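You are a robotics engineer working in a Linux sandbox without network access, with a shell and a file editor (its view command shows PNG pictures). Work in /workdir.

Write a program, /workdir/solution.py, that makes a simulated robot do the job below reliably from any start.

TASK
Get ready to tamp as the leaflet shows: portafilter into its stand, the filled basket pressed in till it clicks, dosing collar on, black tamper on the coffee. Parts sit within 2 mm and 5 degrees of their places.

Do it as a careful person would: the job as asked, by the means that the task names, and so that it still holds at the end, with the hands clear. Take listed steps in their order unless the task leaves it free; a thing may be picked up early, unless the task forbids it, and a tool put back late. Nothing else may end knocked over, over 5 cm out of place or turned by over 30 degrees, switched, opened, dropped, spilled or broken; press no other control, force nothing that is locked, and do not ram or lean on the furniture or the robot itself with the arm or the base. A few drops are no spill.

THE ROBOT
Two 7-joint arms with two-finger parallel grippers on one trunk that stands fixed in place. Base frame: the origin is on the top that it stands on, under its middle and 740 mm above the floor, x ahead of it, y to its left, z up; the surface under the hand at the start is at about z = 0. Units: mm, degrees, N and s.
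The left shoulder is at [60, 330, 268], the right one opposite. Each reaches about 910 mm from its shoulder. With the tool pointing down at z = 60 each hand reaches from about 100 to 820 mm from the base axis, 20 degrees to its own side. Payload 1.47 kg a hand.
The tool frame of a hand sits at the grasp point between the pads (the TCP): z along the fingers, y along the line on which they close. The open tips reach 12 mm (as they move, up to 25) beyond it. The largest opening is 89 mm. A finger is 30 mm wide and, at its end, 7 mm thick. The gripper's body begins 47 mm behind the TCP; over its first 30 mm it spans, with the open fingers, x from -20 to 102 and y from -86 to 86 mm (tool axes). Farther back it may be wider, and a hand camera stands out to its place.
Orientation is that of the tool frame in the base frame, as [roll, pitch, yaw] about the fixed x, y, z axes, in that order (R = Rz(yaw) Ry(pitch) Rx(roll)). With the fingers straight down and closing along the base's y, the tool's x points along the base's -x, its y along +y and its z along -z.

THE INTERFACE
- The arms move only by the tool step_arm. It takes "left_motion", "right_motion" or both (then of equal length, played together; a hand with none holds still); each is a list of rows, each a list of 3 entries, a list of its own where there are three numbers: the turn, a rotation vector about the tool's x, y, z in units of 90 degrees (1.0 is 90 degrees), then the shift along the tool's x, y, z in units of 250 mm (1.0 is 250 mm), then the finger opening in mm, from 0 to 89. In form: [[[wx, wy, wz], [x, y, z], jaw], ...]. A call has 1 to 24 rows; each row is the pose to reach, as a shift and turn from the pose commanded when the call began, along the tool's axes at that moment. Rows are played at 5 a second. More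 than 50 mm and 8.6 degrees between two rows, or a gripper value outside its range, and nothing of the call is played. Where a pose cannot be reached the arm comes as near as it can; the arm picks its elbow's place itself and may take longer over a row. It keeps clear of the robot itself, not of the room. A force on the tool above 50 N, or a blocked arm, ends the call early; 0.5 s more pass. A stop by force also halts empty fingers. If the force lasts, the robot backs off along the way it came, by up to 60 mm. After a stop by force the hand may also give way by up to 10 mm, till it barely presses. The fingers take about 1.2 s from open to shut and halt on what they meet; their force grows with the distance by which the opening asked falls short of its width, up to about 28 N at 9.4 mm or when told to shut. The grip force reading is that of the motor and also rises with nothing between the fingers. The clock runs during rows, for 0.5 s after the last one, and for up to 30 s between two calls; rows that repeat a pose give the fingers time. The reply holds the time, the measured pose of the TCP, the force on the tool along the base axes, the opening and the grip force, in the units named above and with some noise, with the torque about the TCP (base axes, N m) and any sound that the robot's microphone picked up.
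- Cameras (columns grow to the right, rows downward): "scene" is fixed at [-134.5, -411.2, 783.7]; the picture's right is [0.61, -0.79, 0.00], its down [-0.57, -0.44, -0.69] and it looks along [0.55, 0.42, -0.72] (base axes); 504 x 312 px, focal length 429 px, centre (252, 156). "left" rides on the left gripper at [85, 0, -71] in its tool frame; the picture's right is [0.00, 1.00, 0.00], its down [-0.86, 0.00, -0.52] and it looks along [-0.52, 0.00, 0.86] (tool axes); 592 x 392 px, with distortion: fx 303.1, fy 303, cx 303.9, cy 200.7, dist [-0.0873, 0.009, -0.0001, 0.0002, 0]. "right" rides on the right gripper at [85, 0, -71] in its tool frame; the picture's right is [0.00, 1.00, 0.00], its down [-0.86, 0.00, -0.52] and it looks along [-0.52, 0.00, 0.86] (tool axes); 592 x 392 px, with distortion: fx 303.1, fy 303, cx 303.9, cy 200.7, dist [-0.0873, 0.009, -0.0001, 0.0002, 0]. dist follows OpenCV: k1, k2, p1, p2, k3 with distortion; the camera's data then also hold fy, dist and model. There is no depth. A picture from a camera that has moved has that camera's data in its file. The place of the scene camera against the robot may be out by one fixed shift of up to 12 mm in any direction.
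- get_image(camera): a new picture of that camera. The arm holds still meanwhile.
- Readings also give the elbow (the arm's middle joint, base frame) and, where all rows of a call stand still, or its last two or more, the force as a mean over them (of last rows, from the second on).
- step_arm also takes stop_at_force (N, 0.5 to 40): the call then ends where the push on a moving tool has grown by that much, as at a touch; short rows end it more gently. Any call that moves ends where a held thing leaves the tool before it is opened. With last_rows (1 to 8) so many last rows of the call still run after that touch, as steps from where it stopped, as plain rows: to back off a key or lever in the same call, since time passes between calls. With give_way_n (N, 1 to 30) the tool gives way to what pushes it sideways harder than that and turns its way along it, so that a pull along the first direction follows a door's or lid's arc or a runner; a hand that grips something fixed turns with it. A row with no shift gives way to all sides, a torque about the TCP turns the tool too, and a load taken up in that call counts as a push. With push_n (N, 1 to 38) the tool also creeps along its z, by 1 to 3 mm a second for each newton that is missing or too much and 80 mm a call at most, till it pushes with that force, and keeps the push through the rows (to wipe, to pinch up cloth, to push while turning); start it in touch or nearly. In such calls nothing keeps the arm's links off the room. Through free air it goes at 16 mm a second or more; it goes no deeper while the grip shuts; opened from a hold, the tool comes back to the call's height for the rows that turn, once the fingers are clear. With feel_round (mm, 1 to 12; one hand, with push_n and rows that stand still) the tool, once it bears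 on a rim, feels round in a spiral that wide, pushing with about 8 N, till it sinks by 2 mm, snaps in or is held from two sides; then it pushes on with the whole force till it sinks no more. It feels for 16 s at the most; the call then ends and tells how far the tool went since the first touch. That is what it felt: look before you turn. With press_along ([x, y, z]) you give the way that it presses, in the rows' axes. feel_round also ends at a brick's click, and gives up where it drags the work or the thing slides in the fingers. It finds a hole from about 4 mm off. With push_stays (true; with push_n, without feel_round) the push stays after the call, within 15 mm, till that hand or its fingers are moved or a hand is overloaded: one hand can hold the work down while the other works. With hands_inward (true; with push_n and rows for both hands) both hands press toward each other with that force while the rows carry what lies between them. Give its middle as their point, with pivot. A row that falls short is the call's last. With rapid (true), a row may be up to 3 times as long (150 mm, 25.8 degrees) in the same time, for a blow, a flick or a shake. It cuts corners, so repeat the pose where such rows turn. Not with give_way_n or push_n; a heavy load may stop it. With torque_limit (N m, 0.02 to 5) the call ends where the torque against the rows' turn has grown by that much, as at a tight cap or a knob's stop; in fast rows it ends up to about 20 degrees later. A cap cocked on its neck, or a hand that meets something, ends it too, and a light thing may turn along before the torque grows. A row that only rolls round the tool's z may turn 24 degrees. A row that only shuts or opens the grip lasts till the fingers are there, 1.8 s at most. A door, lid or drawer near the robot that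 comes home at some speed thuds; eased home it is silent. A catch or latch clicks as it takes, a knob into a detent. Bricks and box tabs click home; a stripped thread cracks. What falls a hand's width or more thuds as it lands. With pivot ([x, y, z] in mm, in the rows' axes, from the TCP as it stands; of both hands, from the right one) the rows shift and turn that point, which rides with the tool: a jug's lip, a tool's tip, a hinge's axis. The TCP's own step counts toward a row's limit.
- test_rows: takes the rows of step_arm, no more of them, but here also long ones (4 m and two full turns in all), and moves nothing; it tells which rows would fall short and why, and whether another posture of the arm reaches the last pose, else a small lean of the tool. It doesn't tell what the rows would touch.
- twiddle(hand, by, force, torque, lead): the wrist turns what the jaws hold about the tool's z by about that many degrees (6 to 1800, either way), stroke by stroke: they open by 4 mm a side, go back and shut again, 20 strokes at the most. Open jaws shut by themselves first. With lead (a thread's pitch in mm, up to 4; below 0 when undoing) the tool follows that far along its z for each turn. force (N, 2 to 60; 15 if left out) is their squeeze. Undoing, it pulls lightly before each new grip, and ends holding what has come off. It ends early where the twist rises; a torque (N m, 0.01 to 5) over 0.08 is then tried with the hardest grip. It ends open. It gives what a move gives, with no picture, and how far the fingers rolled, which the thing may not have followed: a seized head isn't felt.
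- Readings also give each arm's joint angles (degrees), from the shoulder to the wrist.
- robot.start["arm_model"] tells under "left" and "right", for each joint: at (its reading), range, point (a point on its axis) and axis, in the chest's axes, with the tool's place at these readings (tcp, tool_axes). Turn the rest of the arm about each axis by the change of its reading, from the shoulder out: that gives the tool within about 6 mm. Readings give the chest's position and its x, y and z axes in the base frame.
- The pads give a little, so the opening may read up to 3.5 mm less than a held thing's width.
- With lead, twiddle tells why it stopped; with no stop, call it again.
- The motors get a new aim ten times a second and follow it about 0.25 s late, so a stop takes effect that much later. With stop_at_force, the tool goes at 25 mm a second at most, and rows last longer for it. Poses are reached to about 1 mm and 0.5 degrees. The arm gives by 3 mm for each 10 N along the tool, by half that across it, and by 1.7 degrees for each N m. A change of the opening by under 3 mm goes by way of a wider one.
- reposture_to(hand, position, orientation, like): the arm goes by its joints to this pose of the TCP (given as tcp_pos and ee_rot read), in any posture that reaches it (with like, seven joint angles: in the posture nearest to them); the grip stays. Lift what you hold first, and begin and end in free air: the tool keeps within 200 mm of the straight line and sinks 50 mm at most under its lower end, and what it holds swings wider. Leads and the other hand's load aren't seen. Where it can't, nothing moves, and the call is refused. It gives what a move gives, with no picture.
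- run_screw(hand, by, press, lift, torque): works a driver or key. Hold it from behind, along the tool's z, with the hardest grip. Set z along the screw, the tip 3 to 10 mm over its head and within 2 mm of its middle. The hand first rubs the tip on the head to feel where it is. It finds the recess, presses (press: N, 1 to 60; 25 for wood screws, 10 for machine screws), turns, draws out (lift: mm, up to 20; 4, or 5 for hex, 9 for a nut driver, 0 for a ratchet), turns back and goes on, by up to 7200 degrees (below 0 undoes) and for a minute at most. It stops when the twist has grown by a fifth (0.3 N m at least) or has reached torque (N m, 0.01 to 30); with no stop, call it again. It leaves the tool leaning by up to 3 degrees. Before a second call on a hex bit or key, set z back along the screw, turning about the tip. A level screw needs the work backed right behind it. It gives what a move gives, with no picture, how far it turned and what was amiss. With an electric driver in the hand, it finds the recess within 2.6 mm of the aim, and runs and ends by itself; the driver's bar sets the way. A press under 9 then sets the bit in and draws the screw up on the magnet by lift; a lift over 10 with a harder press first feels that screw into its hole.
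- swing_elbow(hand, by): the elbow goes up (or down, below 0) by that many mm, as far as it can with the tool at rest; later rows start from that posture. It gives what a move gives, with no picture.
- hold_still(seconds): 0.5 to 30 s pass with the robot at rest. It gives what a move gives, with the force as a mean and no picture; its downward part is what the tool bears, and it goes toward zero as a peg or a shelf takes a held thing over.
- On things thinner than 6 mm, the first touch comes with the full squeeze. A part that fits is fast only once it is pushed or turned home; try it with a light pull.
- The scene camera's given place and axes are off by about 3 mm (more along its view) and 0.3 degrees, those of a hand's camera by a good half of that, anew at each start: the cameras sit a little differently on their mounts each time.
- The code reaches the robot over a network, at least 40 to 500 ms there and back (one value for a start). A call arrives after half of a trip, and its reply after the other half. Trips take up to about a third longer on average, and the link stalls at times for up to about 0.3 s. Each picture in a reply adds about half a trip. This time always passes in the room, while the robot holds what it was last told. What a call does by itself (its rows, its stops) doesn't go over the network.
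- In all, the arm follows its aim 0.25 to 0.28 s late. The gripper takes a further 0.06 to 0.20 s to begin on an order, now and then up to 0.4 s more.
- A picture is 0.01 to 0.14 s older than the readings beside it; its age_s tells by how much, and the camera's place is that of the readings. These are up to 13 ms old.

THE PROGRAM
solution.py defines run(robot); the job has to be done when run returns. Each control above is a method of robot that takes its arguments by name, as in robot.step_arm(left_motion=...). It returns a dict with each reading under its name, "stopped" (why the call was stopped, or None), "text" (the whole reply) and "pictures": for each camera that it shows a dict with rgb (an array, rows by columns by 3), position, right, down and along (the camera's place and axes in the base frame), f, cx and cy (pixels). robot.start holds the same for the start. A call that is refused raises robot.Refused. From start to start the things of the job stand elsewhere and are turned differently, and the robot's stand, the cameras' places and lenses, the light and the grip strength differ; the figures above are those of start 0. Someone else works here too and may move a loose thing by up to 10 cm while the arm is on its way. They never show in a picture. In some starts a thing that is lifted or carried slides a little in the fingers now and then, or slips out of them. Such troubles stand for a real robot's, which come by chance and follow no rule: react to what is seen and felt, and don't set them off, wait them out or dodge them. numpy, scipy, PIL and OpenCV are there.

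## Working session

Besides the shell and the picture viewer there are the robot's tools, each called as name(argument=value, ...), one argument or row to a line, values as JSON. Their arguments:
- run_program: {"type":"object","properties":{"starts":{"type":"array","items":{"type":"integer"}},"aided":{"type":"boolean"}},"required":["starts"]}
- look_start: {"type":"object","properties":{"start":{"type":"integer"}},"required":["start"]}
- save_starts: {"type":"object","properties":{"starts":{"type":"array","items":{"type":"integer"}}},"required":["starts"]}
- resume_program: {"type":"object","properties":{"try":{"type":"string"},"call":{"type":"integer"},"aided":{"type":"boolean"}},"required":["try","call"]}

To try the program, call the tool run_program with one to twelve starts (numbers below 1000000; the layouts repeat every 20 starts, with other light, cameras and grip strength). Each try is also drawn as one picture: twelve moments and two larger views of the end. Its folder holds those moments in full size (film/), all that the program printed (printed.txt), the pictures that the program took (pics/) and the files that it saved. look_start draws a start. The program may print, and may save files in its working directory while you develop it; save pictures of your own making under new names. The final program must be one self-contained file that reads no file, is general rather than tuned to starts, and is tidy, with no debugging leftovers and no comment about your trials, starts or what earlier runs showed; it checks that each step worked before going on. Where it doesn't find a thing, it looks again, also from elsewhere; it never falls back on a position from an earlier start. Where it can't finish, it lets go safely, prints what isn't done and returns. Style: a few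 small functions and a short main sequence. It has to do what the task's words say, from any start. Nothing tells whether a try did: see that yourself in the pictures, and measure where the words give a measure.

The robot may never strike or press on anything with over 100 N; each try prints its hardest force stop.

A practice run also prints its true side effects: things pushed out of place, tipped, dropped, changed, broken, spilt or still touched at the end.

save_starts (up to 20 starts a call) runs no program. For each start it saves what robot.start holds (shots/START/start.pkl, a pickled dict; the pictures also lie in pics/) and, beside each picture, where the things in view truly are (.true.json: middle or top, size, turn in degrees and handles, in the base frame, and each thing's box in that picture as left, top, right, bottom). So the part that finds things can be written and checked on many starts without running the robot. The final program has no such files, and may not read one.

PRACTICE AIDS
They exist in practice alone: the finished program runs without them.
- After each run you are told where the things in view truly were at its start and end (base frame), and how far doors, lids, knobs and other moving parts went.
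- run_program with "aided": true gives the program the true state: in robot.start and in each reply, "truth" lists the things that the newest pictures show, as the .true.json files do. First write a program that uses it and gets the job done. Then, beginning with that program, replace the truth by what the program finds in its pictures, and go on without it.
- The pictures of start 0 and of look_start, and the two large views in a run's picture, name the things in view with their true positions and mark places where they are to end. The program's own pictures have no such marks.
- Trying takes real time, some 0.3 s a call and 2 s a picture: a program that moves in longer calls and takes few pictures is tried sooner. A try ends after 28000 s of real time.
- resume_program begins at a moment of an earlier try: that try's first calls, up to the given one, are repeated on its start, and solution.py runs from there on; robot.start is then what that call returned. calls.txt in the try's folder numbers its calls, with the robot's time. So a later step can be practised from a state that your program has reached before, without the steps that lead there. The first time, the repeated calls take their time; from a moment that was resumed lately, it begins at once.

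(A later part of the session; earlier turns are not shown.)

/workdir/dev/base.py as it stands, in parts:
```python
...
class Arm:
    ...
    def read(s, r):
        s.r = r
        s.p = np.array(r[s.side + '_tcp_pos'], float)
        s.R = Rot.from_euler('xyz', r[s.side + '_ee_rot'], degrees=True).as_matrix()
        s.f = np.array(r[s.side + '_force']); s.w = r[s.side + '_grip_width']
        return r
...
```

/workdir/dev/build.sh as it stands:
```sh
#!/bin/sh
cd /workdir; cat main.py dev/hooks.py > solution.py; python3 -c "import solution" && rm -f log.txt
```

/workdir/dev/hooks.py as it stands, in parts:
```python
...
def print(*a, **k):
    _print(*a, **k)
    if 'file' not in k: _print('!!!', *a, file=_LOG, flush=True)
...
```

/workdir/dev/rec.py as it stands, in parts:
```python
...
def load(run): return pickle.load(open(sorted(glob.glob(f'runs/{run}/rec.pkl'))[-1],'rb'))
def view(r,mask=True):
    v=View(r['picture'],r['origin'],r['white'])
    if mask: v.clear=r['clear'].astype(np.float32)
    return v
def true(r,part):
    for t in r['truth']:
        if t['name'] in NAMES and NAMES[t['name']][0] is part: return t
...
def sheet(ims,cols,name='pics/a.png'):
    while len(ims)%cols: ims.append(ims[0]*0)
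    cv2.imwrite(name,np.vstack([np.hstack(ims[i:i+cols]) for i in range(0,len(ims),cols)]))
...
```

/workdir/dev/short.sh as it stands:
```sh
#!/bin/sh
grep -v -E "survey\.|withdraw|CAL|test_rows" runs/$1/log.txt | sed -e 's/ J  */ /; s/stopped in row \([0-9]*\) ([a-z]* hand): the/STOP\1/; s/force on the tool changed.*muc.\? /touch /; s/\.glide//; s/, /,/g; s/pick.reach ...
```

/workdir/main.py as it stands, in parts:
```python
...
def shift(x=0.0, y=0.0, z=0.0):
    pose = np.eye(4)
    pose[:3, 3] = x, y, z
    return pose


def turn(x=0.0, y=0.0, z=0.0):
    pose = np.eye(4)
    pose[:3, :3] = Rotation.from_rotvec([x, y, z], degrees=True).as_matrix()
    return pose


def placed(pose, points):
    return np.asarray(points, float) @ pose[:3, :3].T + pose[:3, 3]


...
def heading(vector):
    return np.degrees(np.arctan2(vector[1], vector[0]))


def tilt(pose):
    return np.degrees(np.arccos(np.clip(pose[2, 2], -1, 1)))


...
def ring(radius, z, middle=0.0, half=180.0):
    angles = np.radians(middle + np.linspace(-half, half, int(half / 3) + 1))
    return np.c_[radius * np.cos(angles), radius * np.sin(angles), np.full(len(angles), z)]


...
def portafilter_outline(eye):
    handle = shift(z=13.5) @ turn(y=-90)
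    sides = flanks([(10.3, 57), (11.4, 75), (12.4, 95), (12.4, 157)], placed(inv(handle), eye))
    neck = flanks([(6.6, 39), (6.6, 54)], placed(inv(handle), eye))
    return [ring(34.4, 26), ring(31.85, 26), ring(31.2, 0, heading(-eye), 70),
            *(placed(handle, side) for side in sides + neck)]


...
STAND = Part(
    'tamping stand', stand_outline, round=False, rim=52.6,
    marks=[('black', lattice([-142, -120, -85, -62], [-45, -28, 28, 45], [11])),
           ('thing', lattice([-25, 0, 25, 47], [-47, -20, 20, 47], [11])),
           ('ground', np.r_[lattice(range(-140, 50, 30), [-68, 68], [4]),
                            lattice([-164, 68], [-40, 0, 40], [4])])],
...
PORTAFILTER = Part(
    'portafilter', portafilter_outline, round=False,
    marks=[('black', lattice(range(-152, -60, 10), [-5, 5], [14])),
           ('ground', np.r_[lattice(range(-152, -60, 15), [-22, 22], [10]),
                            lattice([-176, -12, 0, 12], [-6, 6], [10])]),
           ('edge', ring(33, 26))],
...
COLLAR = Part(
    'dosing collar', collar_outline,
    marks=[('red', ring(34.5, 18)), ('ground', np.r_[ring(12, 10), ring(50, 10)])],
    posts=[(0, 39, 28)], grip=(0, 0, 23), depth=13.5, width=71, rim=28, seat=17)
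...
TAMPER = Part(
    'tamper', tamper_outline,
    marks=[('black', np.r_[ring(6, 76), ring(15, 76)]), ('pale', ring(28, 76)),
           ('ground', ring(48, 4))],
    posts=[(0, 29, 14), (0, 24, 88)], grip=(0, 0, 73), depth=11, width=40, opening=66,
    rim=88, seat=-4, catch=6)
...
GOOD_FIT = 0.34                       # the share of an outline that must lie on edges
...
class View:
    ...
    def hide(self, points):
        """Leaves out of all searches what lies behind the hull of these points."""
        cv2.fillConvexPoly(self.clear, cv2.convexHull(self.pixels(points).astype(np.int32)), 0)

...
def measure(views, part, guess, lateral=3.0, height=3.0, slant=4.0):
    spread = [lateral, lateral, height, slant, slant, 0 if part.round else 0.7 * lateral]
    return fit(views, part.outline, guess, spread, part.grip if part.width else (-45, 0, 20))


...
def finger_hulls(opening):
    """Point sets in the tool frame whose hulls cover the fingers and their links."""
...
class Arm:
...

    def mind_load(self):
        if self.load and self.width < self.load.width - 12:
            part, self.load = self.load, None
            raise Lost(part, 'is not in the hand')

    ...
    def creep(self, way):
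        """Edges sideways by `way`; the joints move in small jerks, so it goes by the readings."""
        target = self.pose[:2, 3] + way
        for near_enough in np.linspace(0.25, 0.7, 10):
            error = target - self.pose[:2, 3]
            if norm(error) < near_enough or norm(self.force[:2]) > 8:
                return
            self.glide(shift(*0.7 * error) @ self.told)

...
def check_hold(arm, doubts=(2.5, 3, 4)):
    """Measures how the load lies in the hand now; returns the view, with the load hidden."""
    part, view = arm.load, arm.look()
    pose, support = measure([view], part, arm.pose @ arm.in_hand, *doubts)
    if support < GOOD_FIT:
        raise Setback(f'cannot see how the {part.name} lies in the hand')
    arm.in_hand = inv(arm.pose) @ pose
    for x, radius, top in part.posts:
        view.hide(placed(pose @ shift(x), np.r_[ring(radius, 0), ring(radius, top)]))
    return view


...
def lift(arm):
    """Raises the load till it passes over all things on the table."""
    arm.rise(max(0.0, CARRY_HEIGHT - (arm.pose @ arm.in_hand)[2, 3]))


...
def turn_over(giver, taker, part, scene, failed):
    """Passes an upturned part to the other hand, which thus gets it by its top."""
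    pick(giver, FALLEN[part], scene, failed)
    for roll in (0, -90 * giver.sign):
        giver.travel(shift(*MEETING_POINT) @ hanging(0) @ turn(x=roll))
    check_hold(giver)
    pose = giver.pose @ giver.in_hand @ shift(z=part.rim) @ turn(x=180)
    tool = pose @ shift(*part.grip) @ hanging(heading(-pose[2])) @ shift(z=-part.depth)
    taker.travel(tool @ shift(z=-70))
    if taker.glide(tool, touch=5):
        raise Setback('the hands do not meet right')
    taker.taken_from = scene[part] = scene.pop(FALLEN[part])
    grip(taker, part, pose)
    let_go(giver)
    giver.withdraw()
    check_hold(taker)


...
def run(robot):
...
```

```bash
cd /workdir && for s in 96 98; do sh dev/short.sh 031_start$s | sed -n 1,24p | grep -v "SEARCH.*None" | cut -c1-170; echo; done; sh dev/short.sh 031_start94 | sed -n 9,95p | grep -v -E "SEARCH.*None|carry" | cut -c1-170
```

```text
   SEARCH [0,1] tamping stand [356.9 -25.   -0. ] ERR [ 0.3 -1.  -0.  -0.   0. ]
   SEARCH [0,1] empty basket [ 231.8 -189.5    4.9] ERR [ 1.6 -1.5 -3.1  0.   1.1]
   SEARCH [0,1] portafilter [178.4 285.2   8. ] ERR [ 0.8  2.2 -3.3  2.   5. ]
   SEARCH [0,1] filled basket [  90.9 -211.3   -0.3] ERR [ 1.8 -1.8 -0.3  0.   2.4]
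   SEARCH [0,1] dosing collar [ 359.5 -166.5    4.3] ERR [ 2.4 -0.4 -3.7  0.   0.4]
   SEARCH [0,1] tamper [ 413.7 -273.6    3.9] ERR [ 3.3 -0.7 -4.2  0.   1.3]
15 33.3 hover_over.travel l [209.2,218.9,156.9] [-176.0,-2.9,112.9] F [0.6,0.3,0.3] w 89.0 [32,-56,3,170,4,71,145]  
   FIT hover_over [2] portafilter 1.38 [180.8 284.5   8.9] tilt 1.8 moved [2.7 4.2] ERR [-0.1  0.4 -0.8 -0.5  1.8]
19 38.9 descend l [208.4,216.4,72.6] [-178.8,-1.6,110.4] F [-0.5,-0.4,0.5] w 50.1 
   FIT reach_round [3] portafilter 0.58 [180.5 284.6   8.7] tilt 1.3 moved [0.4 0.9] ERR [-0.6  0.5 -0.7 -0.5  1.3]
   FIT reach_round [2,3] portafilter 0.56 [180.5 284.5   8.7] tilt 1.3 moved [0.3 0.9] ERR [-0.6  0.3 -0.8 -0.5  1.3]
22 41.3 descend l [208.4,216.0,71.3] [-178.8,-1.4,110.4] F [0.3,0.0,0.2] w 50.1 ["left hand out of reach,approached as far as the arm can: row 1 (row 1: the arm would mee
23 42.2 descend l [208.4,216.0,71.3] [-178.8,-1.4,110.4] F [0.2,0.0,-0.1] w 50.1 ["left hand out of reach,approached as far as the arm can: row 1 (row 1: the arm would me
24 43.0 descend l [208.3,216.0,71.3] [-178.8,-1.4,110.4] F [-0.5,-0.2,-0.2] w 50.1 ["left hand out of reach,approached as far as the arm can: row 1 (row 1: the arm would 
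25 43.9 descend l [208.3,216.0,71.3] [-178.8,-1.4,110.4] F [-0.3,0.5,-0.1] w 50.1 ["left hand out of reach,approached as far as the arm can: row 1 (row 1: the arm would m
26 44.8 descend l [208.4,216.0,71.3] [-178.8,-1.4,110.4] F [0.7,0.4,0.1] w 50.1 ["left hand out of reach,approached as far as the arm can: row 1 (row 1: the arm would mee
!!! portafilter: the fingers do not get round the portafilter
30 53.7 hover_over.travel l [207.3,211.2,158.7] [-179.9,-21.4,110.4] F [0.2,-0.2,-0.1] w 88.7 [46,-36,2,159,-7,77,160]  
   FIT hover_over [4] portafilter 1.41 [180.1 285.2   8.5] tilt 3.7 moved [0.9 2.5] ERR [-0.5  0.9 -3.4 -0.4  3.7]
34 59.7 descend l [214.4,198.6,65.6] [-178.3,-23.3,109.9] F [0.4,0.3,-1.0] w 50.2 
   FIT reach_round [5] portafilter 0.52 [181.  284.8   5.4] tilt 2.2 moved [3.3 1.8] ERR [-0.2  0.6 -4.4 -0.9  2.2]
   FIT reach_round [4,5] portafilter 0.63 [181.1 284.3   7. ] tilt 0.8 moved [2. 3.] ERR [-0.1  0.2 -1.8 -0.6  0.8]
37 63.7 descend l [208.9,211.5,34.9] [-179.6,-20.8,110.5] F [-0.6,0.5,1.3] w 50.2 STOP3 touch 
38 64.5 reach_round.descend.rise l [209.0,211.0,37.8] [-179.5,-20.8,110.4] F [0.5,0.0,0.2] w 50.2 

   SEARCH [0,1] tamping stand [399.5   9.7  -0.4] ERR [ 0.8  0.1 -0.4  0.6  0. ]
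   SEARCH [0,1] empty basket [ 299.3 -141.4    5.9] ERR [ 0.9  0.5 -2.1  0.   1.6]
   SEARCH [0,1] portafilter [269.1 398.6   3. ] ERR [-0.8 -0.4 -2.1  0.1 -3.2]
   SEARCH [0,1] filled basket [ 172.2 -197.2    0.4] ERR [ 0.7 -0.2  0.4  0.   2.5]
   SEARCH [0,1] dosing collar [ 224.8 -327.8    2.8] ERR [ 0.6 -0.4 -1.2  0.  -0.7]
   SEARCH [0,1] tamper [ 473.8 -275.6    1.7] ERR [ 3.6  0.8 -6.3  0.   0.7]
15 34.0 hover_over.travel l [257.6,327.6,157.1] [-179.9,0.7,81.1] F [0.9,-0.2,-0.2] w 88.8 [-1,-59,1,172,2,68,80]  
   FIT hover_over [2] portafilter 1.54 [268.3 398.4  -0.9] tilt 4.4 moved [3.9 3.7] ERR [-1.2  0.3 -2.2  0.7  0.4]
19 40.1 descend l [257.0,332.8,70.8] [178.7,4.1,81.5] F [-0.1,0.0,-0.7] w 49.9 
   FIT reach_round [3] portafilter 0.57 [268.7 398.2   1.4] tilt 3.9 moved [2.3 0.7] ERR [-0.9 -0.2 -0.6  0.8 -0.1]
   FIT reach_round [2,3] portafilter 0.62 [268.5 398.3   0.7] tilt 4.6 moved [1.6 0.2] ERR [-0.9  0.1 -0.4  0.8  0.6]
22 42.8 descend l [257.1,332.8,71.0] [178.7,4.1,81.5] F [-0.3,-0.5,0.2] w 49.9 ["left hand out of reach,approached as far as the arm can: row 1 (row 1: the arm would meet
23 43.8 descend l [257.1,332.8,71.0] [178.7,4.1,81.5] F [0.3,0.4,0.4] w 49.9 ["left hand out of reach,approached as far as the arm can: row 1 (row 1: the arm would meet t
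24 44.7 descend l [257.1,332.8,71.0] [178.7,4.1,81.5] F [-0.2,-0.3,0.2] w 49.9 ["left hand out of reach,approached as far as the arm can: row 1 (row 1: the arm would meet
25 45.6 descend l [257.5,331.7,69.2] [178.8,4.2,81.5] F [0.8,0.4,0.2] w 49.9 ["left hand out of reach,approached as far as the arm can: row 1 (row 1: the arm would meet t
26 46.6 descend l [257.5,331.6,69.3] [178.8,4.2,81.5] F [0.3,-0.4,-0.5] w 49.9 ["left hand out of reach,approached as far as the arm can: row 1 (row 1: the arm would meet
!!! portafilter: the fingers do not get round the portafilter
30 54.6 hover_over.travel l [258.0,324.7,158.1] [-175.5,-15.8,82.2] F [-1.0,0.5,0.2] w 88.7 [19,-51,-1,168,-16,71,108]  
   FIT hover_over [4] portafilter 1.58 [268.8 398.6   2.5] tilt 4.2 moved [1.8 1.1] ERR [-0.7  0.4  1.2  0.5  0.2]
34 60.7 descend l [260.5,313.7,71.0] [-174.7,-15.8,81.7] F [0.3,0.2,0.3] w 50.0 
   FIT reach_round [5] portafilter 0.59 [268.8 398.2   2.8] tilt 3.9 moved [0.5 0.6] ERR [-0.5 -0.1  1.2  0.6 -0.1]
   FIT reach_round [4,5] portafilter 0.58 [268.7 398.2   2.8] tilt 4.0 moved [0.4 0.9] ERR [-0.5 -0.1  1.3  0.6  0. ]
37 65.1 descend l [259.7,323.3,36.9] [-174.0,-16.0,81.6] F [0.0,1.5,1.2] w 50.0 STOP3 touch 
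38 66.0 reach_round.descend.rise l [259.4,323.6,40.0] [-173.9,-16.0,81.5] F [0.1,0.7,0.5] w 50.0 

19 36.3 descend l [251.2,209.6,75.2] [179.0,0.2,128.7] F [-0.6,0.0,-0.8] w 50.1 
   FIT reach_round [3] portafilter 0.61 [206.  267.1   9. ] tilt 0.7 moved [1.2 1.3] ERR [-0.5  0.1  0.3 -0.5  0.7]
   FIT reach_round [2,3] portafilter 0.54 [206.9 266.4   8.1] tilt 2.1 moved [1.6 1. ] ERR [-0.1 -0.5  1.4 -0.5  2.1]
22 40.0 descend l [251.0,209.6,37.8] [178.6,1.1,128.8] F [0.5,0.3,0.1] w 50.1 
23 41.4 pick.grip.set_jaw l [250.9,209.6,37.9] [178.6,1.1,128.8] F [-0.1,0.6,0.3] w 25.5 
   FIT check_hold [4] portafilter 0.45 [205.5 266.7   8.4] tilt 0.6 moved [1.5 2.7] ERR [ 0.2  0.   0.2 -0.4  0.6]
26 44.9 pick.lift.rise l [251.4,210.2,121.8] [178.0,1.2,128.7] F [-0.3,0.4,0.7] w 0.1 STOP8 held thing left the tool; the comman 
!!! portafilter: the portafilter is not in the hand
   SEARCH [5,6] tamping stand [271.7   7.4   0.1] ERR [1.5 0.5 0.1 0.3 0. ]
   SEARCH [5,6] empty basket [ 281.9 -135.3    3.3] ERR [ 1.9  2.4 -4.7  0.   1.6]
   SEARCH [5,6] portafilter [203.3 268.4   4.8] ERR [-4.1 -1.  -3.7  0.3  0.4]
   SEARCH [5,6] filled basket [ 263.8 -257.     4.1] ERR [ 0.8  1.  -3.9  0.   0.1]
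   SEARCH [5,6] dosing collar [ 443.2 -140.6    3.8] ERR [ 3.3  1.4 -4.2  0.   0.3]
   SEARCH [5,6] tamper [ 387.9 -293.1    4.6] ERR [ 1.5  0.2 -3.5  0.   0.6]
38 72.2 hover_over.travel l [246.0,210.3,157.2] [-179.8,-0.5,126.4] F [0.1,0.4,0.6] w 88.8 [30,-50,3,168,2,63,157]  
   FIT hover_over [7] portafilter 1.50 [208.6 269.1   9.7] tilt 2.0 moved [7.3 2.5] ERR [-0.1 -0.8  3.2 -0.5  2. ]
42 77.6 descend l [248.6,210.7,77.6] [178.6,1.3,125.3] F [0.0,-0.2,-0.1] w 50.3 
   FIT reach_round [8] portafilter 0.62 [207.9 270.    8.9] tilt 0.4 moved [1.3 2. ] ERR [-0.4 -0.1  0.6 -0.6  0.4]
   FIT reach_round [7,8] portafilter 0.56 [209.  269.5   8.7] tilt 3.3 moved [1.1 1.4] ERR [-0.2 -0.4  3.2 -0.6  3.3]
45 81.2 descend l [249.4,211.0,41.5] [177.5,2.0,125.3] F [-0.7,0.4,-0.1] w 50.3 
46 82.8 pick.grip.set_jaw l [249.3,211.0,41.2] [177.5,2.1,125.3] F [1.4,-0.4,-0.4] w 25.1 
   FIT check_hold [9] portafilter 0.48 [207.8 269.7   8.5] tilt 1.1 moved [1.2 4.1] ERR [-0.2 -0.1  0.7 -0.5  1.1]
49 86.4 pick.lift.rise l [248.6,211.3,145.1] [177.5,2.0,125.3] F [-0.1,0.6,-2.8] w 25.1 
   FIT check_hold [10] portafilter 0.55 [207.1 270.3 111.7] tilt 0.7 moved [0.4 0.4] ERR [ 0.   0.5  1.  -0.4  0.7]
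56 95.7 put.aim.travel l [226.3,189.7,208.0] [176.8,1.7,8.1] F [0.2,-0.5,-3.5] w 25.1 [35,-56,1,162,5,73,43]  
   FIT check_hold [11] portafilter 0.51 [297.6 199.4 175.1] tilt 0.2 moved [0.6 0.2] ERR [ 0.2  0.  -0.   0.3 -0.8]
   FIT aim [11] tamping stand 0.54 [269.2   8.9   0. ] tilt 0.0 moved [4.  0.7] ERR [-0.9  1.4  0.   1.1  0. ]
59 106.3 put.lower l [198.4,0.1,117.3] [176.5,1.9,9.0] F [-0.9,0.5,-3.7] w 25.1 
60 108.0 put.lower l [197.3,-1.0,92.4] [176.5,1.9,9.1] F [0.4,1.0,-4.2] w 25.1 
   FIT check_hold [12] portafilter 0.53 [269.4  11.2  58.3] tilt 5.6 moved [2.3 5.7] ERR [1.8 0.4 0.8 0.4 4.6]
63 110.2 put.lower l [195.3,0.3,91.8] [171.1,0.3,9.0] F [0.2,0.2,-3.4] w 25.1 
64 114.0 put.lower l [196.2,-0.5,75.8] [171.2,0.4,9.0] F [0.4,-0.9,-4.5] w 25.1 STOP16 touch 
65 115.6 put.lower l [196.0,-0.7,74.1] [171.2,0.3,8.9] F [0.5,-1.6,-3.1] w 25.1 STOP5 touch 
   FIT check_hold [13] portafilter 0.51 [268.3   6.9  44. ] tilt 6.5 moved [2.8 6.6] ERR [-0.4  0.4 -0.7  0.6 -0.5]
   FIT check_hold [14] portafilter 0.46 [267.9   7.7  40.8] tilt 0.9 moved [1.1 1. ] ERR [-0.4  0.2 -1.9  0.3 -6.1]
   FIT centre [11,14] tamping stand 0.45 [268.9   8.2  -0.8] tilt 0.0 moved [1.1 0.2] ERR [-1.3  0.8 -0.8  0.9  0. ]
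70 119.2 put.centre.creep l [196.5,-0.0,74.3] [171.1,0.3,8.9] F [0.1,-0.7,-2.9] w 25.1 
71 120.1 put.centre.creep l [196.5,-0.0,74.3] [171.2,0.3,8.9] F [0.4,-0.7,-3.5] w 25.1 
72 120.9 put.centre.creep l [196.5,0.1,74.3] [171.2,0.3,8.9] F [1.0,-0.5,-4.1] w 25.1 
73 121.7 put.centre.creep l [197.6,-0.1,74.0] [171.2,0.4,9.0] F [-0.5,0.2,-2.8] w 25.1 
74 122.5 put.centre.creep l [197.6,-0.2,74.0] [171.2,0.3,9.0] F [-0.4,-0.1,-3.7] w 25.1 
75 123.3 put.centre.creep l [197.6,-0.3,74.1] [171.2,0.3,9.0] F [-0.3,-0.1,-3.2] w 25.1 
76 124.2 put.centre.creep l [195.9,-0.8,74.3] [171.1,0.3,9.0] F [0.9,-0.2,-3.2] w 25.1 
77 125.0 put.centre.creep l [196.4,-0.1,74.3] [171.1,0.3,8.9] F [0.4,-0.5,-4.0] w 25.1 
   FIT check_hold [15] portafilter 0.46 [268.3   8.3  41. ] tilt 0.7 moved [1.  0.8] ERR [-0.1 -0.  -1.8  0.2 -6.3]
   FIT centre [11,15] tamping stand 0.46 [269.2   8.5  -0.6] tilt 0.0 moved [0.8 0.1] ERR [-0.9  0.9 -0.6  1.2  0. ]
80 127.3 put.centre.creep l [197.6,0.2,74.1] [171.2,0.4,9.0] F [-0.1,-0.4,-2.9] w 25.1 
   FIT check_hold [16] portafilter 0.46 [269.5   8.7  40.9] tilt 0.9 moved [0.7 0.8] ERR [ 0.2  0.4 -1.8  0.2 -6.1]
   FIT centre [11,16] tamping stand 0.45 [268.9   8.5  -0.7] tilt 0.0 moved [0.9 0.2] ERR [-1.2  1.1 -0.7  1.   0. ]
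83 129.5 put.centre.creep l [197.7,0.3,74.2] [171.2,0.3,9.0] F [0.4,-0.5,-2.2] w 25.1 
84 130.4 put.centre.creep l [196.8,0.3,74.2] [171.1,0.3,8.9] F [0.5,-0.6,-3.2] w 25.1 
85 131.2 put.centre.creep l [196.6,-0.4,74.1] [171.2,0.3,9.0] F [-0.2,-0.1,-3.1] w 25.1 
86 132.0 put.centre.creep l [197.1,-1.2,74.1] [171.2,0.4,9.0] F [-1.0,-0.3,-0.6] w 25.1 
87 132.8 put.centre.creep l [197.2,0.9,74.3] [171.1,0.3,8.9] F [-0.1,-1.4,-3.0] w 25.1 
88 133.7 put.centre.creep l [196.8,0.4,74.2] [171.3,0.3,9.0] F [0.4,-0.6,-2.8] w 25.1 
89 134.9 put.let_go.set_jaw l [197.4,-0.3,73.6] [170.9,0.4,8.7] F [0.9,0.4,-0.4] w 47.3 
90 136.3 put.let_go l [197.3,7.8,118.8] [170.9,0.4,8.7] F [0.7,0.6,0.5] w 47.3 
91 137.9 put.let_go.set_jaw l [197.4,7.7,118.7] [170.9,0.5,8.7] F [-0.5,0.9,0.3] w 88.2 
   FIT inspect [17] portafilter 0.49 [271.2  10.1  41. ] tilt 6.7 moved [2.6 6.7] ERR [ 1.1  0.7 -0.9  0.6  6.7]
!!! portafilter: the portafilter does not sit right
96 147.7 hover_over.travel l [200.6,-3.2,192.9] [-179.6,-1.5,9.8] F [0.1,0.1,-0.4] w 88.2 [65,-18,2,142,-1,57,78]  
   FIT hover_over [18] portafilter 1.18 [270.4  10.1  40. ] tilt 6.3 moved [1.4 0.6] ERR [ 0.2  1.2 -1.6  0.3  6.3]
100 153.3 descend l [198.2,-2.4,104.1] [-179.8,-1.2,9.3] F [-0.4,0.7,-0.9] w 49.5 
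   FIT reach_round [19] portafilter 0.49 [271.1   9.8  40.6] tilt 8.0 moved [1.  2.2] ERR [1.2 0.6 0.4 0.2 8. ]
   FIT reach_round [18,19] portafilter 0.48 [270.1   9.7  38.4] tilt 5.9 moved [1.7 1.2] ERR [ 0.2  0.6 -1.8  0.5  5.9]
103 157.1 descend l [199.6,-3.8,65.7] [179.8,-0.3,9.5] F [-0.7,0.5,0.6] w 49.5 
104 159.5 pick.grip.set_jaw l [199.6,-3.8,66.4] [179.8,-0.3,9.5] F [-0.6,1.1,3.8] w 24.9 
   FIT check_hold [20] portafilter 0.46 [271.6   9.2  40.2] tilt 11.1 moved [2.5 5.3] ERR [ 1.7 -0.1 -0.2 -0.4 11.1]
107 162.7 pick.lift.rise l [200.7,-5.0,141.8] [179.7,-0.3,9.5] F [-0.7,-0.9,-3.0] w 24.9 
   FIT check_hold [21] portafilter 0.45 [270.    7.8 111.4] tilt 6.7 moved [4.4 6.4] ERR [-0.3  0.8  0.  -0.3  6.7]
114 170.3 put.aim.travel l [205.4,196.8,196.3] [174.0,-3.4,10.2] F [0.4,-1.2,-3.5] w 24.9 [40,-70,1,170,2,73,50]  
   FIT check_hold [22] portafilter 0.50 [277.8 206.3 174. ] tilt 5.8 moved [3.4 5.9] ERR [-0.2 -0.5  0.1  0.5 -0.2]
   FIT aim [22] tamping stand 0.59 [268.7   8.1  -1.4] tilt 0.0 moved [1.7 0.5] ERR [-1.3  0.2 -1.4  1.6  0. ]
117 181.1 put.lower l [198.5,-2.8,108.5] [178.6,0.0,10.2] F [-0.4,1.2,-3.3] w 24.6 
118 182.7 put.lower l [198.2,-3.1,83.1] [178.6,0.0,10.2] F [0.5,-0.4,-3.3] w 24.6 
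   FIT check_hold [23] portafilter 0.60 [265.4   8.4  51.9] tilt 3.2 moved [5.6 3.3] ERR [ 0.  -0.1  0.3 -0.2  0.2]
121 184.9 put.lower l [199.7,-1.6,85.8] [176.1,-2.2,10.3] F [0.2,0.2,-3.5] w 24.6 
122 189.1 put.lower l [200.0,-1.9,69.3] [176.1,-2.1,10.2] F [0.4,-0.7,-3.0] w 24.6 STOP18 touch 
123 190.3 put.lower l [200.1,-1.9,69.3] [176.1,-2.1,10.2] F [-0.2,-0.3,-2.0] w 24.6 STOP3 touch 
```

```bash
cd /workdir && python3 dev/rec.py 3 1.0 031_start94:11,12,13,17,19,21
```

```text
(no output)
```

View /workdir/pics/a.png

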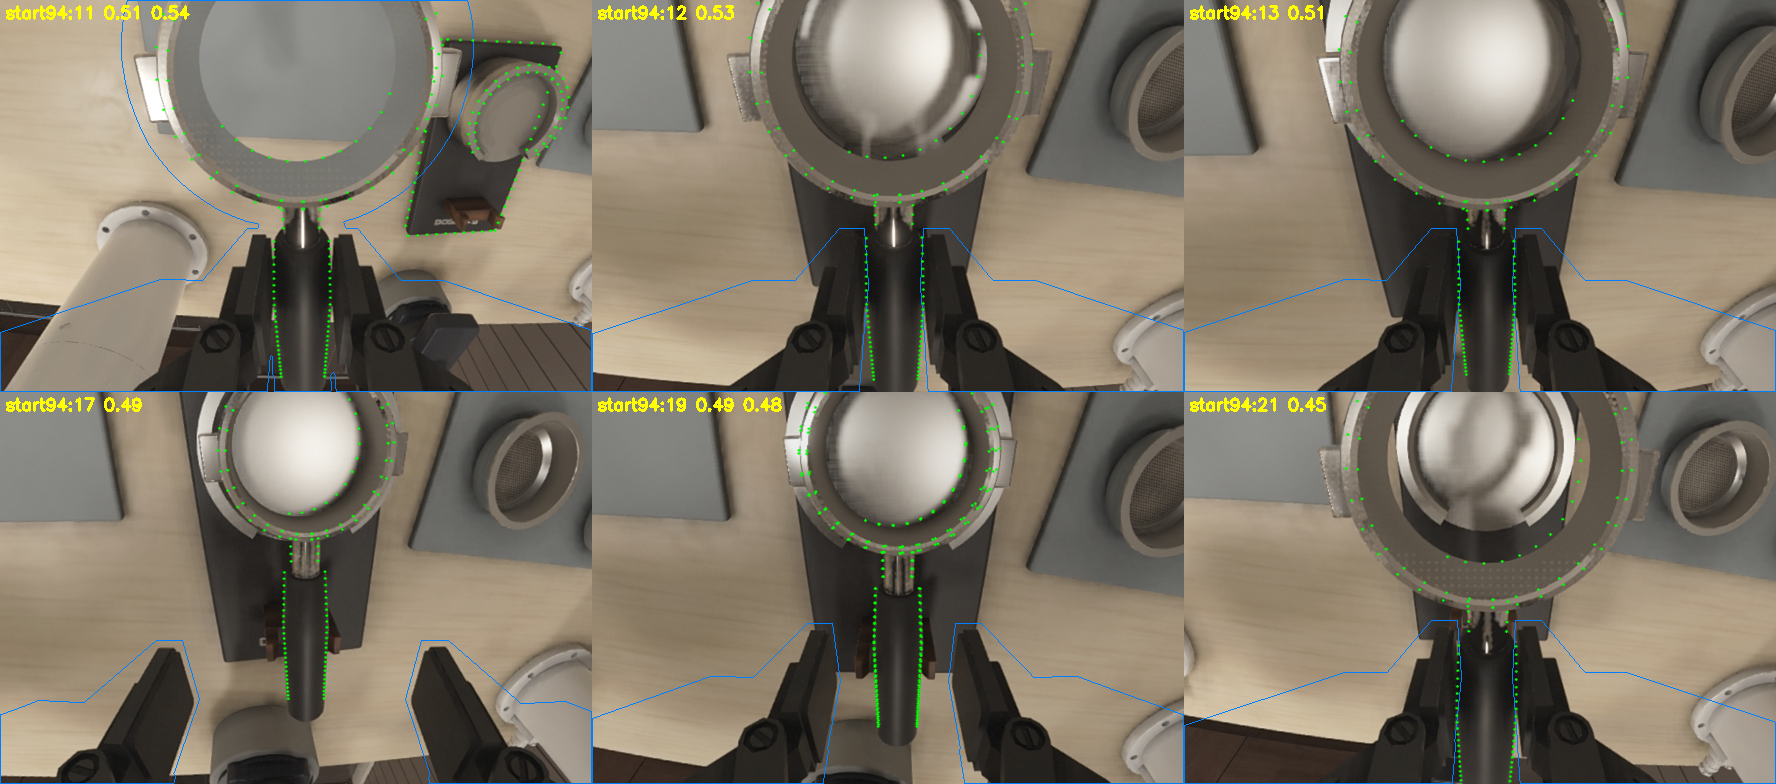

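```bash
cd /workdir && cat > dev/t_pf3.py <<'EOF'
import sys; sys.path.insert(0,'dev')
from rec import *
import main
from multiprocessing import Pool
def through(points, eye, radius, top):
    mouth = points + (eye - points) * (top - points[:, 2:]) / (eye[2] - points[:, 2:])
    return np.where(norm(mouth[:, :2], axis=1, keepdims=True) < radius, points, np.nan)
def mk(r0,margin):
    def o(eye):
        c=portafilter_outline(eye); c[2]=through(ring(r0,0),eye,31.85-margin,26); return c
    return o
V={'old':portafilter_outline,'all0':mk(31.2,0),'all2':mk(31.2,2),'all2 r31':mk(30.9,2),'all2 r31.5':mk(31.5,2)}
SP={'check_hold':(2.5,3,4),'inspect':(2.5,3,3),'reach_round':(2,2,3)}
def one(run):
    R=load(run); out=[]
    for i,r in enumerate(R):
        for f in r['fits']:
            if f['part']!='portafilter' or f['who'] not in SP or len(f['views'])>1: continue
            t=true(r,PORTAFILTER)
            if t is None or t['tilt']>1: continue
            v=view(r); v.clear[:]=1
            for hull in finger_hulls(r['width']): v.hide(placed(r['pose'],hull))
            for k,o in V.items():
                p,s=measure([v],replace(PORTAFILTER,outline=o),f['guess'],*SP[f['who']])
                e=placed(p,[-65.3,0,13])-t['centre']; roll=np.degrees(np.arcsin(p[2,1])); pitch=np.degrees(np.arcsin(p[2,0]))
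                out.append((k,f['who'],run[-2:],i,*placed(turn(z=-heading(p[:,0])),e),roll,pitch,s))
    return out
with Pool() as P: O=sum(P.map(one,sorted(r[5:] for a in sys.argv[1:] for r in glob.glob('runs/'+a))),[])
for w in SP:
  for k in V:
    S=[o for o in O if o[0]==k and o[1]==w]; E=np.array([o[4:] for o in S])
    print(f'{w:12s}{k:11s}',len(E),'mean',E.mean(0).round(2).tolist(),'sd',E.std(0).round(2).tolist(),'minsup %.2f'%E[:,5].min(),'bad',[(o[2],o[3],round(o[7])) for o in S if np.hypot(o[7],o[8])>4][:7])
EOF
time python3 dev/t_pf3.py '031_*' '029_*'
```

```text
check_hold  old         133 mean [0.19, 0.03, 0.63, 0.11, -0.29, 0.54] sd [0.57, 0.4, 0.79, 1.72, 0.74, 0.05] minsup 0.43 bad [('77', 8, 5), ('77', 9, 4), ('77', 10, 4), ('85', 4, -4), ('94', 12, 5), ('94', 20, 11), ('94', 21, 6)]
check_hold  all0        133 mean [0.13, 0.02, 0.73, -0.13, -0.29, 0.52] sd [0.46, 0.4, 0.72, 1.27, 0.69, 0.04] minsup 0.43 bad [('94', 20, 11)]
check_hold  all2        133 mean [0.13, 0.02, 0.73, -0.14, -0.29, 0.52] sd [0.46, 0.4, 0.72, 1.27, 0.69, 0.04] minsup 0.43 bad [('94', 20, 11)]
check_hold  all2 r31    133 mean [0.14, 0.02, 0.96, -0.04, -0.29, 0.56] sd [0.47, 0.4, 0.61, 1.04, 0.47, 0.05] minsup 0.42 bad [('94', 20, 10)]
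check_hold  all2 r31.5  133 mean [0.18, 0.02, 0.87, -0.24, -0.65, 0.52] sd [0.48, 0.42, 0.89, 1.95, 0.83, 0.04] minsup 0.42 bad [('94', 20, 12)]
inspect     old         25 mean [0.14, 0.11, 0.77, 0.55, 0.12, 0.55] sd [0.55, 0.48, 0.89, 1.39, 0.64, 0.03] minsup 0.48 bad [('94', 17, 6)]
inspect     all0        25 mean [0.1, 0.05, 0.8, -0.55, -0.02, 0.54] sd [0.58, 0.48, 0.8, 1.13, 0.55, 0.03] minsup 0.47 bad []
inspect     all2        25 mean [0.14, 0.07, 0.6, -0.43, 0.04, 0.54] sd [0.58, 0.46, 0.88, 1.24, 0.55, 0.03] minsup 0.47 bad []
inspect     all2 r31    25 mean [0.18, 0.14, 1.02, 0.73, 0.03, 0.55] sd [0.61, 0.54, 0.82, 1.76, 0.54, 0.03] minsup 0.46 bad [('85', 10, 7), ('94', 17, 5)]
inspect     all2 r31.5  25 mean [0.21, 0.1, 0.55, -0.41, 0.15, 0.53] sd [0.52, 0.47, 0.92, 1.73, 0.55, 0.03] minsup 0.46 bad []
reach_round old         21 mean [-0.05, 0.12, -0.11, 0.22, 0.16, 0.57] sd [0.91, 0.43, 1.51, 2.34, 1.28, 0.05] minsup 0.49 bad [('85', 3, -4), ('94', 19, 8)]
reach_round all0        21 mean [0.08, 0.14, 0.29, 0.42, 0.34, 0.56] sd [0.55, 0.43, 1.35, 2.37, 0.96, 0.05] minsup 0.44 bad [('94', 19, 9)]
reach_round all2        21 mean [0.07, 0.14, 0.25, 0.43, 0.37, 0.56] sd [0.55, 0.43, 1.49, 2.37, 0.98, 0.05] minsup 0.44 bad [('94', 19, 9)]
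reach_round all2 r31    21 mean [-0.07, 0.18, 0.47, 0.72, 0.04, 0.55] sd [0.79, 0.42, 1.3, 2.1, 1.26, 0.06] minsup 0.46 bad [('82', 3, 4), ('85', 3, -4), ('94', 19, 7)]
reach_round all2 r31.5  21 mean [0.0, 0.18, 0.32, 0.4, 0.09, 0.55] sd [0.53, 0.42, 1.55, 2.28, 1.27, 0.06] minsup 0.44 bad [('94', 19, 9)]
real	1m23.054s
user	2m44.363s
sys	0m0.592s
```

```bash
cd /workdir && cat > /tmp/z.py <<'EOF'
import sys; sys.path.insert(0,'dev')
from rec import *
R=load('031_start94'); ims=[]
for i in (19,20,26):
    r=R[i]; print(i,r['who'],true(r,PORTAFILTER))
    im=r['picture']['rgb'][...,::-1]
    ims.append(cv2.resize(im[0:230,130:480],None,fx=1.8,fy=1.8,interpolation=cv2.INTER_CUBIC))
sheet(ims,3)
EOF
python3 /tmp/z.py
```

```text
19 reach_round {'name': 'bottomless portafilter', 'centre': [206.0, -3.0, 53.0], 'size': [84.0, 199.0, 26.0], 'yaw': -81.0, 'tilt': 0, 'foot_top_z': [40.0, 66.0]}
20 check_hold {'name': 'bottomless portafilter', 'centre': [206.0, -3.0, 53.0], 'size': [84.0, 199.0, 26.0], 'yaw': -81.0, 'tilt': 0, 'foot_top_z': [40.0, 66.0]}
26 check_hold {'name': 'bottomless portafilter', 'centre': [204.0, -3.0, 53.0], 'size': [84.0, 199.0, 26.0], 'yaw': -81.0, 'tilt': 1, 'foot_top_z': [39.0, 68.0]}
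```

View /workdir/pics/a.png

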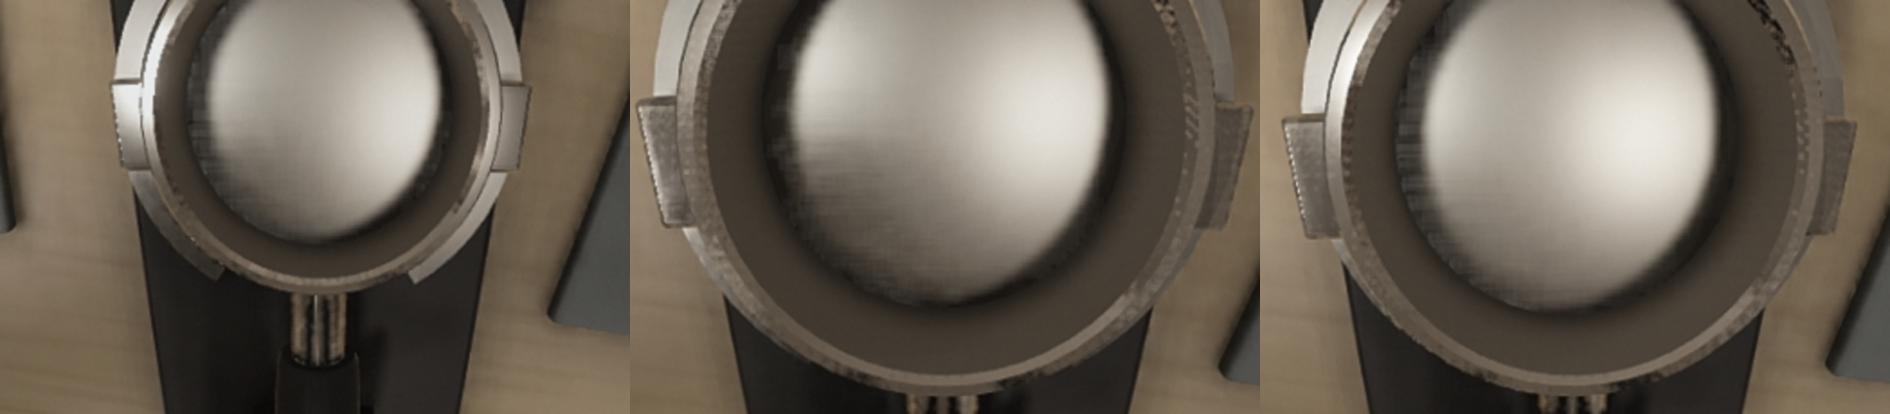

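```bash
cd /workdir && python3 - <<'EOF'
s=open('main.py').read()
def rep(a,b):
    global s
    assert s.count(a)==1,(a,s.count(a))
    s=s.replace(a,b)
rep('''    return [ring(34.4, 26), ring(31.85, 26), ring(31.2, 0, heading(-eye), 70),
            *(placed(handle, side) for side in sides + neck)]''','''    bottom = ring(31.05, 0, heading(-eye), np.interp(norm(eye[:2]), [31, 80], [180, 70]))
    return [ring(34.4, 26), ring(31.85, 26), bottom,
            *(placed(handle, side) for side in sides + neck)]''')
rep('''        """Edges sideways by `way`; the joints move in small jerks, so it goes by the readings."""
        target = self.pose[:2, 3] + way
        for near_enough in np.linspace(0.25, 0.7, 10):
            error = target - self.pose[:2, 3]
''','''        """Edges the load sideways by the readings, since the joints move in small jerks."""
        target = self.load_pose[:2, 3] + way
        for near_enough in np.linspace(0.3, 0.7, 8):
            error = target - self.load_pose[:2, 3]
''')
rep('''    def mind_load(self):''','''    @property
    def load_pose(self):
        return self.pose @ self.in_hand

    def mind_load(self):''')
s=s.replace('(arm.pose @ arm.in_hand)','arm.load_pose').replace('tiltarm.load_pose','tilt(arm.load_pose)').replace('arm.pose @ arm.in_hand','arm.load_pose').replace('giver.pose @ giver.in_hand','giver.load_pose')
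rep('''        error = (stand - arm.load_pose)[:2, 3]
        if support < GOOD_FIT or not 0.55 < norm(error) < 3.5:
''','''        middles = [arm.load_pose]
        if arm.load is TAMPER:    # it has play in the parts round it
            middles.append(measure(views[1:], COLLAR, scene[COLLAR], 1.5, 1, 0)[0])
        error = (stand - np.mean(middles, axis=0))[:2, 3]
        if support < GOOD_FIT or not 0.6 < norm(error) < 3.5:
''')
open('main.py','w').write(s)
EOF
grep -n "load_pose" main.py; sh dev/build.sh
cat > dev/t_fin.py <<'EOF'
import sys; sys.path.insert(0,'dev')
from rec import *
from multiprocessing import Pool
def one(run):
    R=load(run); T={}
    for r in R:
        for t in r['truth']: T[t['name']]=t
    s=T['tamping stand']; F=shift(*s['centre'][:2])@turn(z=s['yaw']+90)@shift(47.7)
    far=[r for r in R if any(f['who']=='aim' for f in r['fits'])][-1]; n=R[-1]; v=view(n)
    tp=measure([v],TAMPER,shift(*F[:2,3],56),1.5,.5,.5)[0]
    v.hide(placed(tp,np.r_[ring(21,60),ring(21,88)]))
    c,sup=measure([v],COLLAR,shift(*F[:2,3],61),1.5,1,0)
    S=measure([view(far),view(R[-2]),v],STAND,F,1.5,1,0)[0]
    tr=np.mean([placed(inv(F),T[k]['centre'])[:2] for k in ('filled coffee basket','dosing collar')],0)
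    return [*placed(inv(S),c[:3,3])[:2],*tr,*placed(inv(S),tp[:3,3])[:2],*placed(inv(F),T['black tamper']['centre'])[:2],sup]
runs=sorted(r[5:] for a in sys.argv[1:] for r in glob.glob('runs/'+a))
with Pool() as P: E=np.array(P.map(one,runs))
for run,e in zip(runs,E): print(run[-3:],'stack vis',e[:2],'true',e[2:4],'tamper vis',e[4:6],'true',e[6:8],'%.2f'%e[8])
print('common rms stack',np.sqrt(abs((E[:,:2]*E[:,2:4]).mean(0))).round(2).tolist(),'tamper',np.sqrt(abs((E[:,4:6]*E[:,6:8]).mean(0))).round(2).tolist())
EOF
python3 dev/t_fin.py '031_*'
```

```text
464:    def load_pose(self):
557:        target = self.load_pose[:2, 3] + way
559:            error = target - self.load_pose[:2, 3]
726:    pose, support = measure([view], part, arm.load_pose, *doubts)
763:    arm.rise(max(0.0, CARRY_HEIGHT - arm.load_pose[2, 3]))
804:    pose = giver.load_pose @ shift(z=part.rim) @ turn(x=180)
863:        return arm.load_pose[2, 3] - seat[2, 3]
878:            if height() < part.catch and tilt(arm.load_pose) < 9:
887:        arm.in_hand = inv(arm.pose) @ levelled(arm.load_pose, seat[2, 3])
890:        middles = [arm.load_pose]
t88 stack vis [-0.   0.3] true [-0.2 -0.2] tamper vis [-0.2  0. ] true [-0.7 -0.2] 0.60
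t89 stack vis [ 0.1 -0.8] true [ 0.1 -0.8] tamper vis [0.8 0.7] true [ 0.6 -0.9] 0.57
t90 stack vis [ 0.  -0.1] true [ 0.6 -0.8] tamper vis [0.2 1.1] true [0.5 0.2] 0.57
t91 stack vis [-0.9 -0.5] true [-0.2  0. ] tamper vis [-0.1  0. ] true [0.3 0. ] 0.58
t92 stack vis [-0.6  0.4] true [0.7 0.7] tamper vis [-1.5  1.3] true [-0.3  0.6] 0.58
t93 stack vis [-0.2  0.2] true [-1.   0.1] tamper vis [-0.1  0.2] true [ 0.1 -0.7] 0.61
t94 stack vis [-0.3 -1.3] true [ 0.7 -0.2] tamper vis [ 0.6 -0.6] true [0.8 0.3] 0.55
t95 stack vis [-0.3  0.1] true [-0.7 -0.4] tamper vis [-0.3  0.4] true [ 0.3 -0.3] 0.56
t96 stack vis [-0.1 -0.5] true [ 0.2 -0.5] tamper vis [0.1 0.1] true [0.4 0. ] 0.59
t97 stack vis [-0.5 -0.9] true [ 0.3 -0.3] tamper vis [-0.4  0.2] true [0.3 0.2] 0.55
t98 stack vis [ 0.1 -1.1] true [-0.7 -2.2] tamper vis [ 0.1 -0.1] true [-0.7 -1.2] 0.59
t99 stack vis [ 0.  -0.6] true [-0.3  0.2] tamper vis [ 0.8 -0.6] true [0.7 0.1] 0.60
common rms stack [0.12, 0.58] tamper [0.38, 0.08]
```

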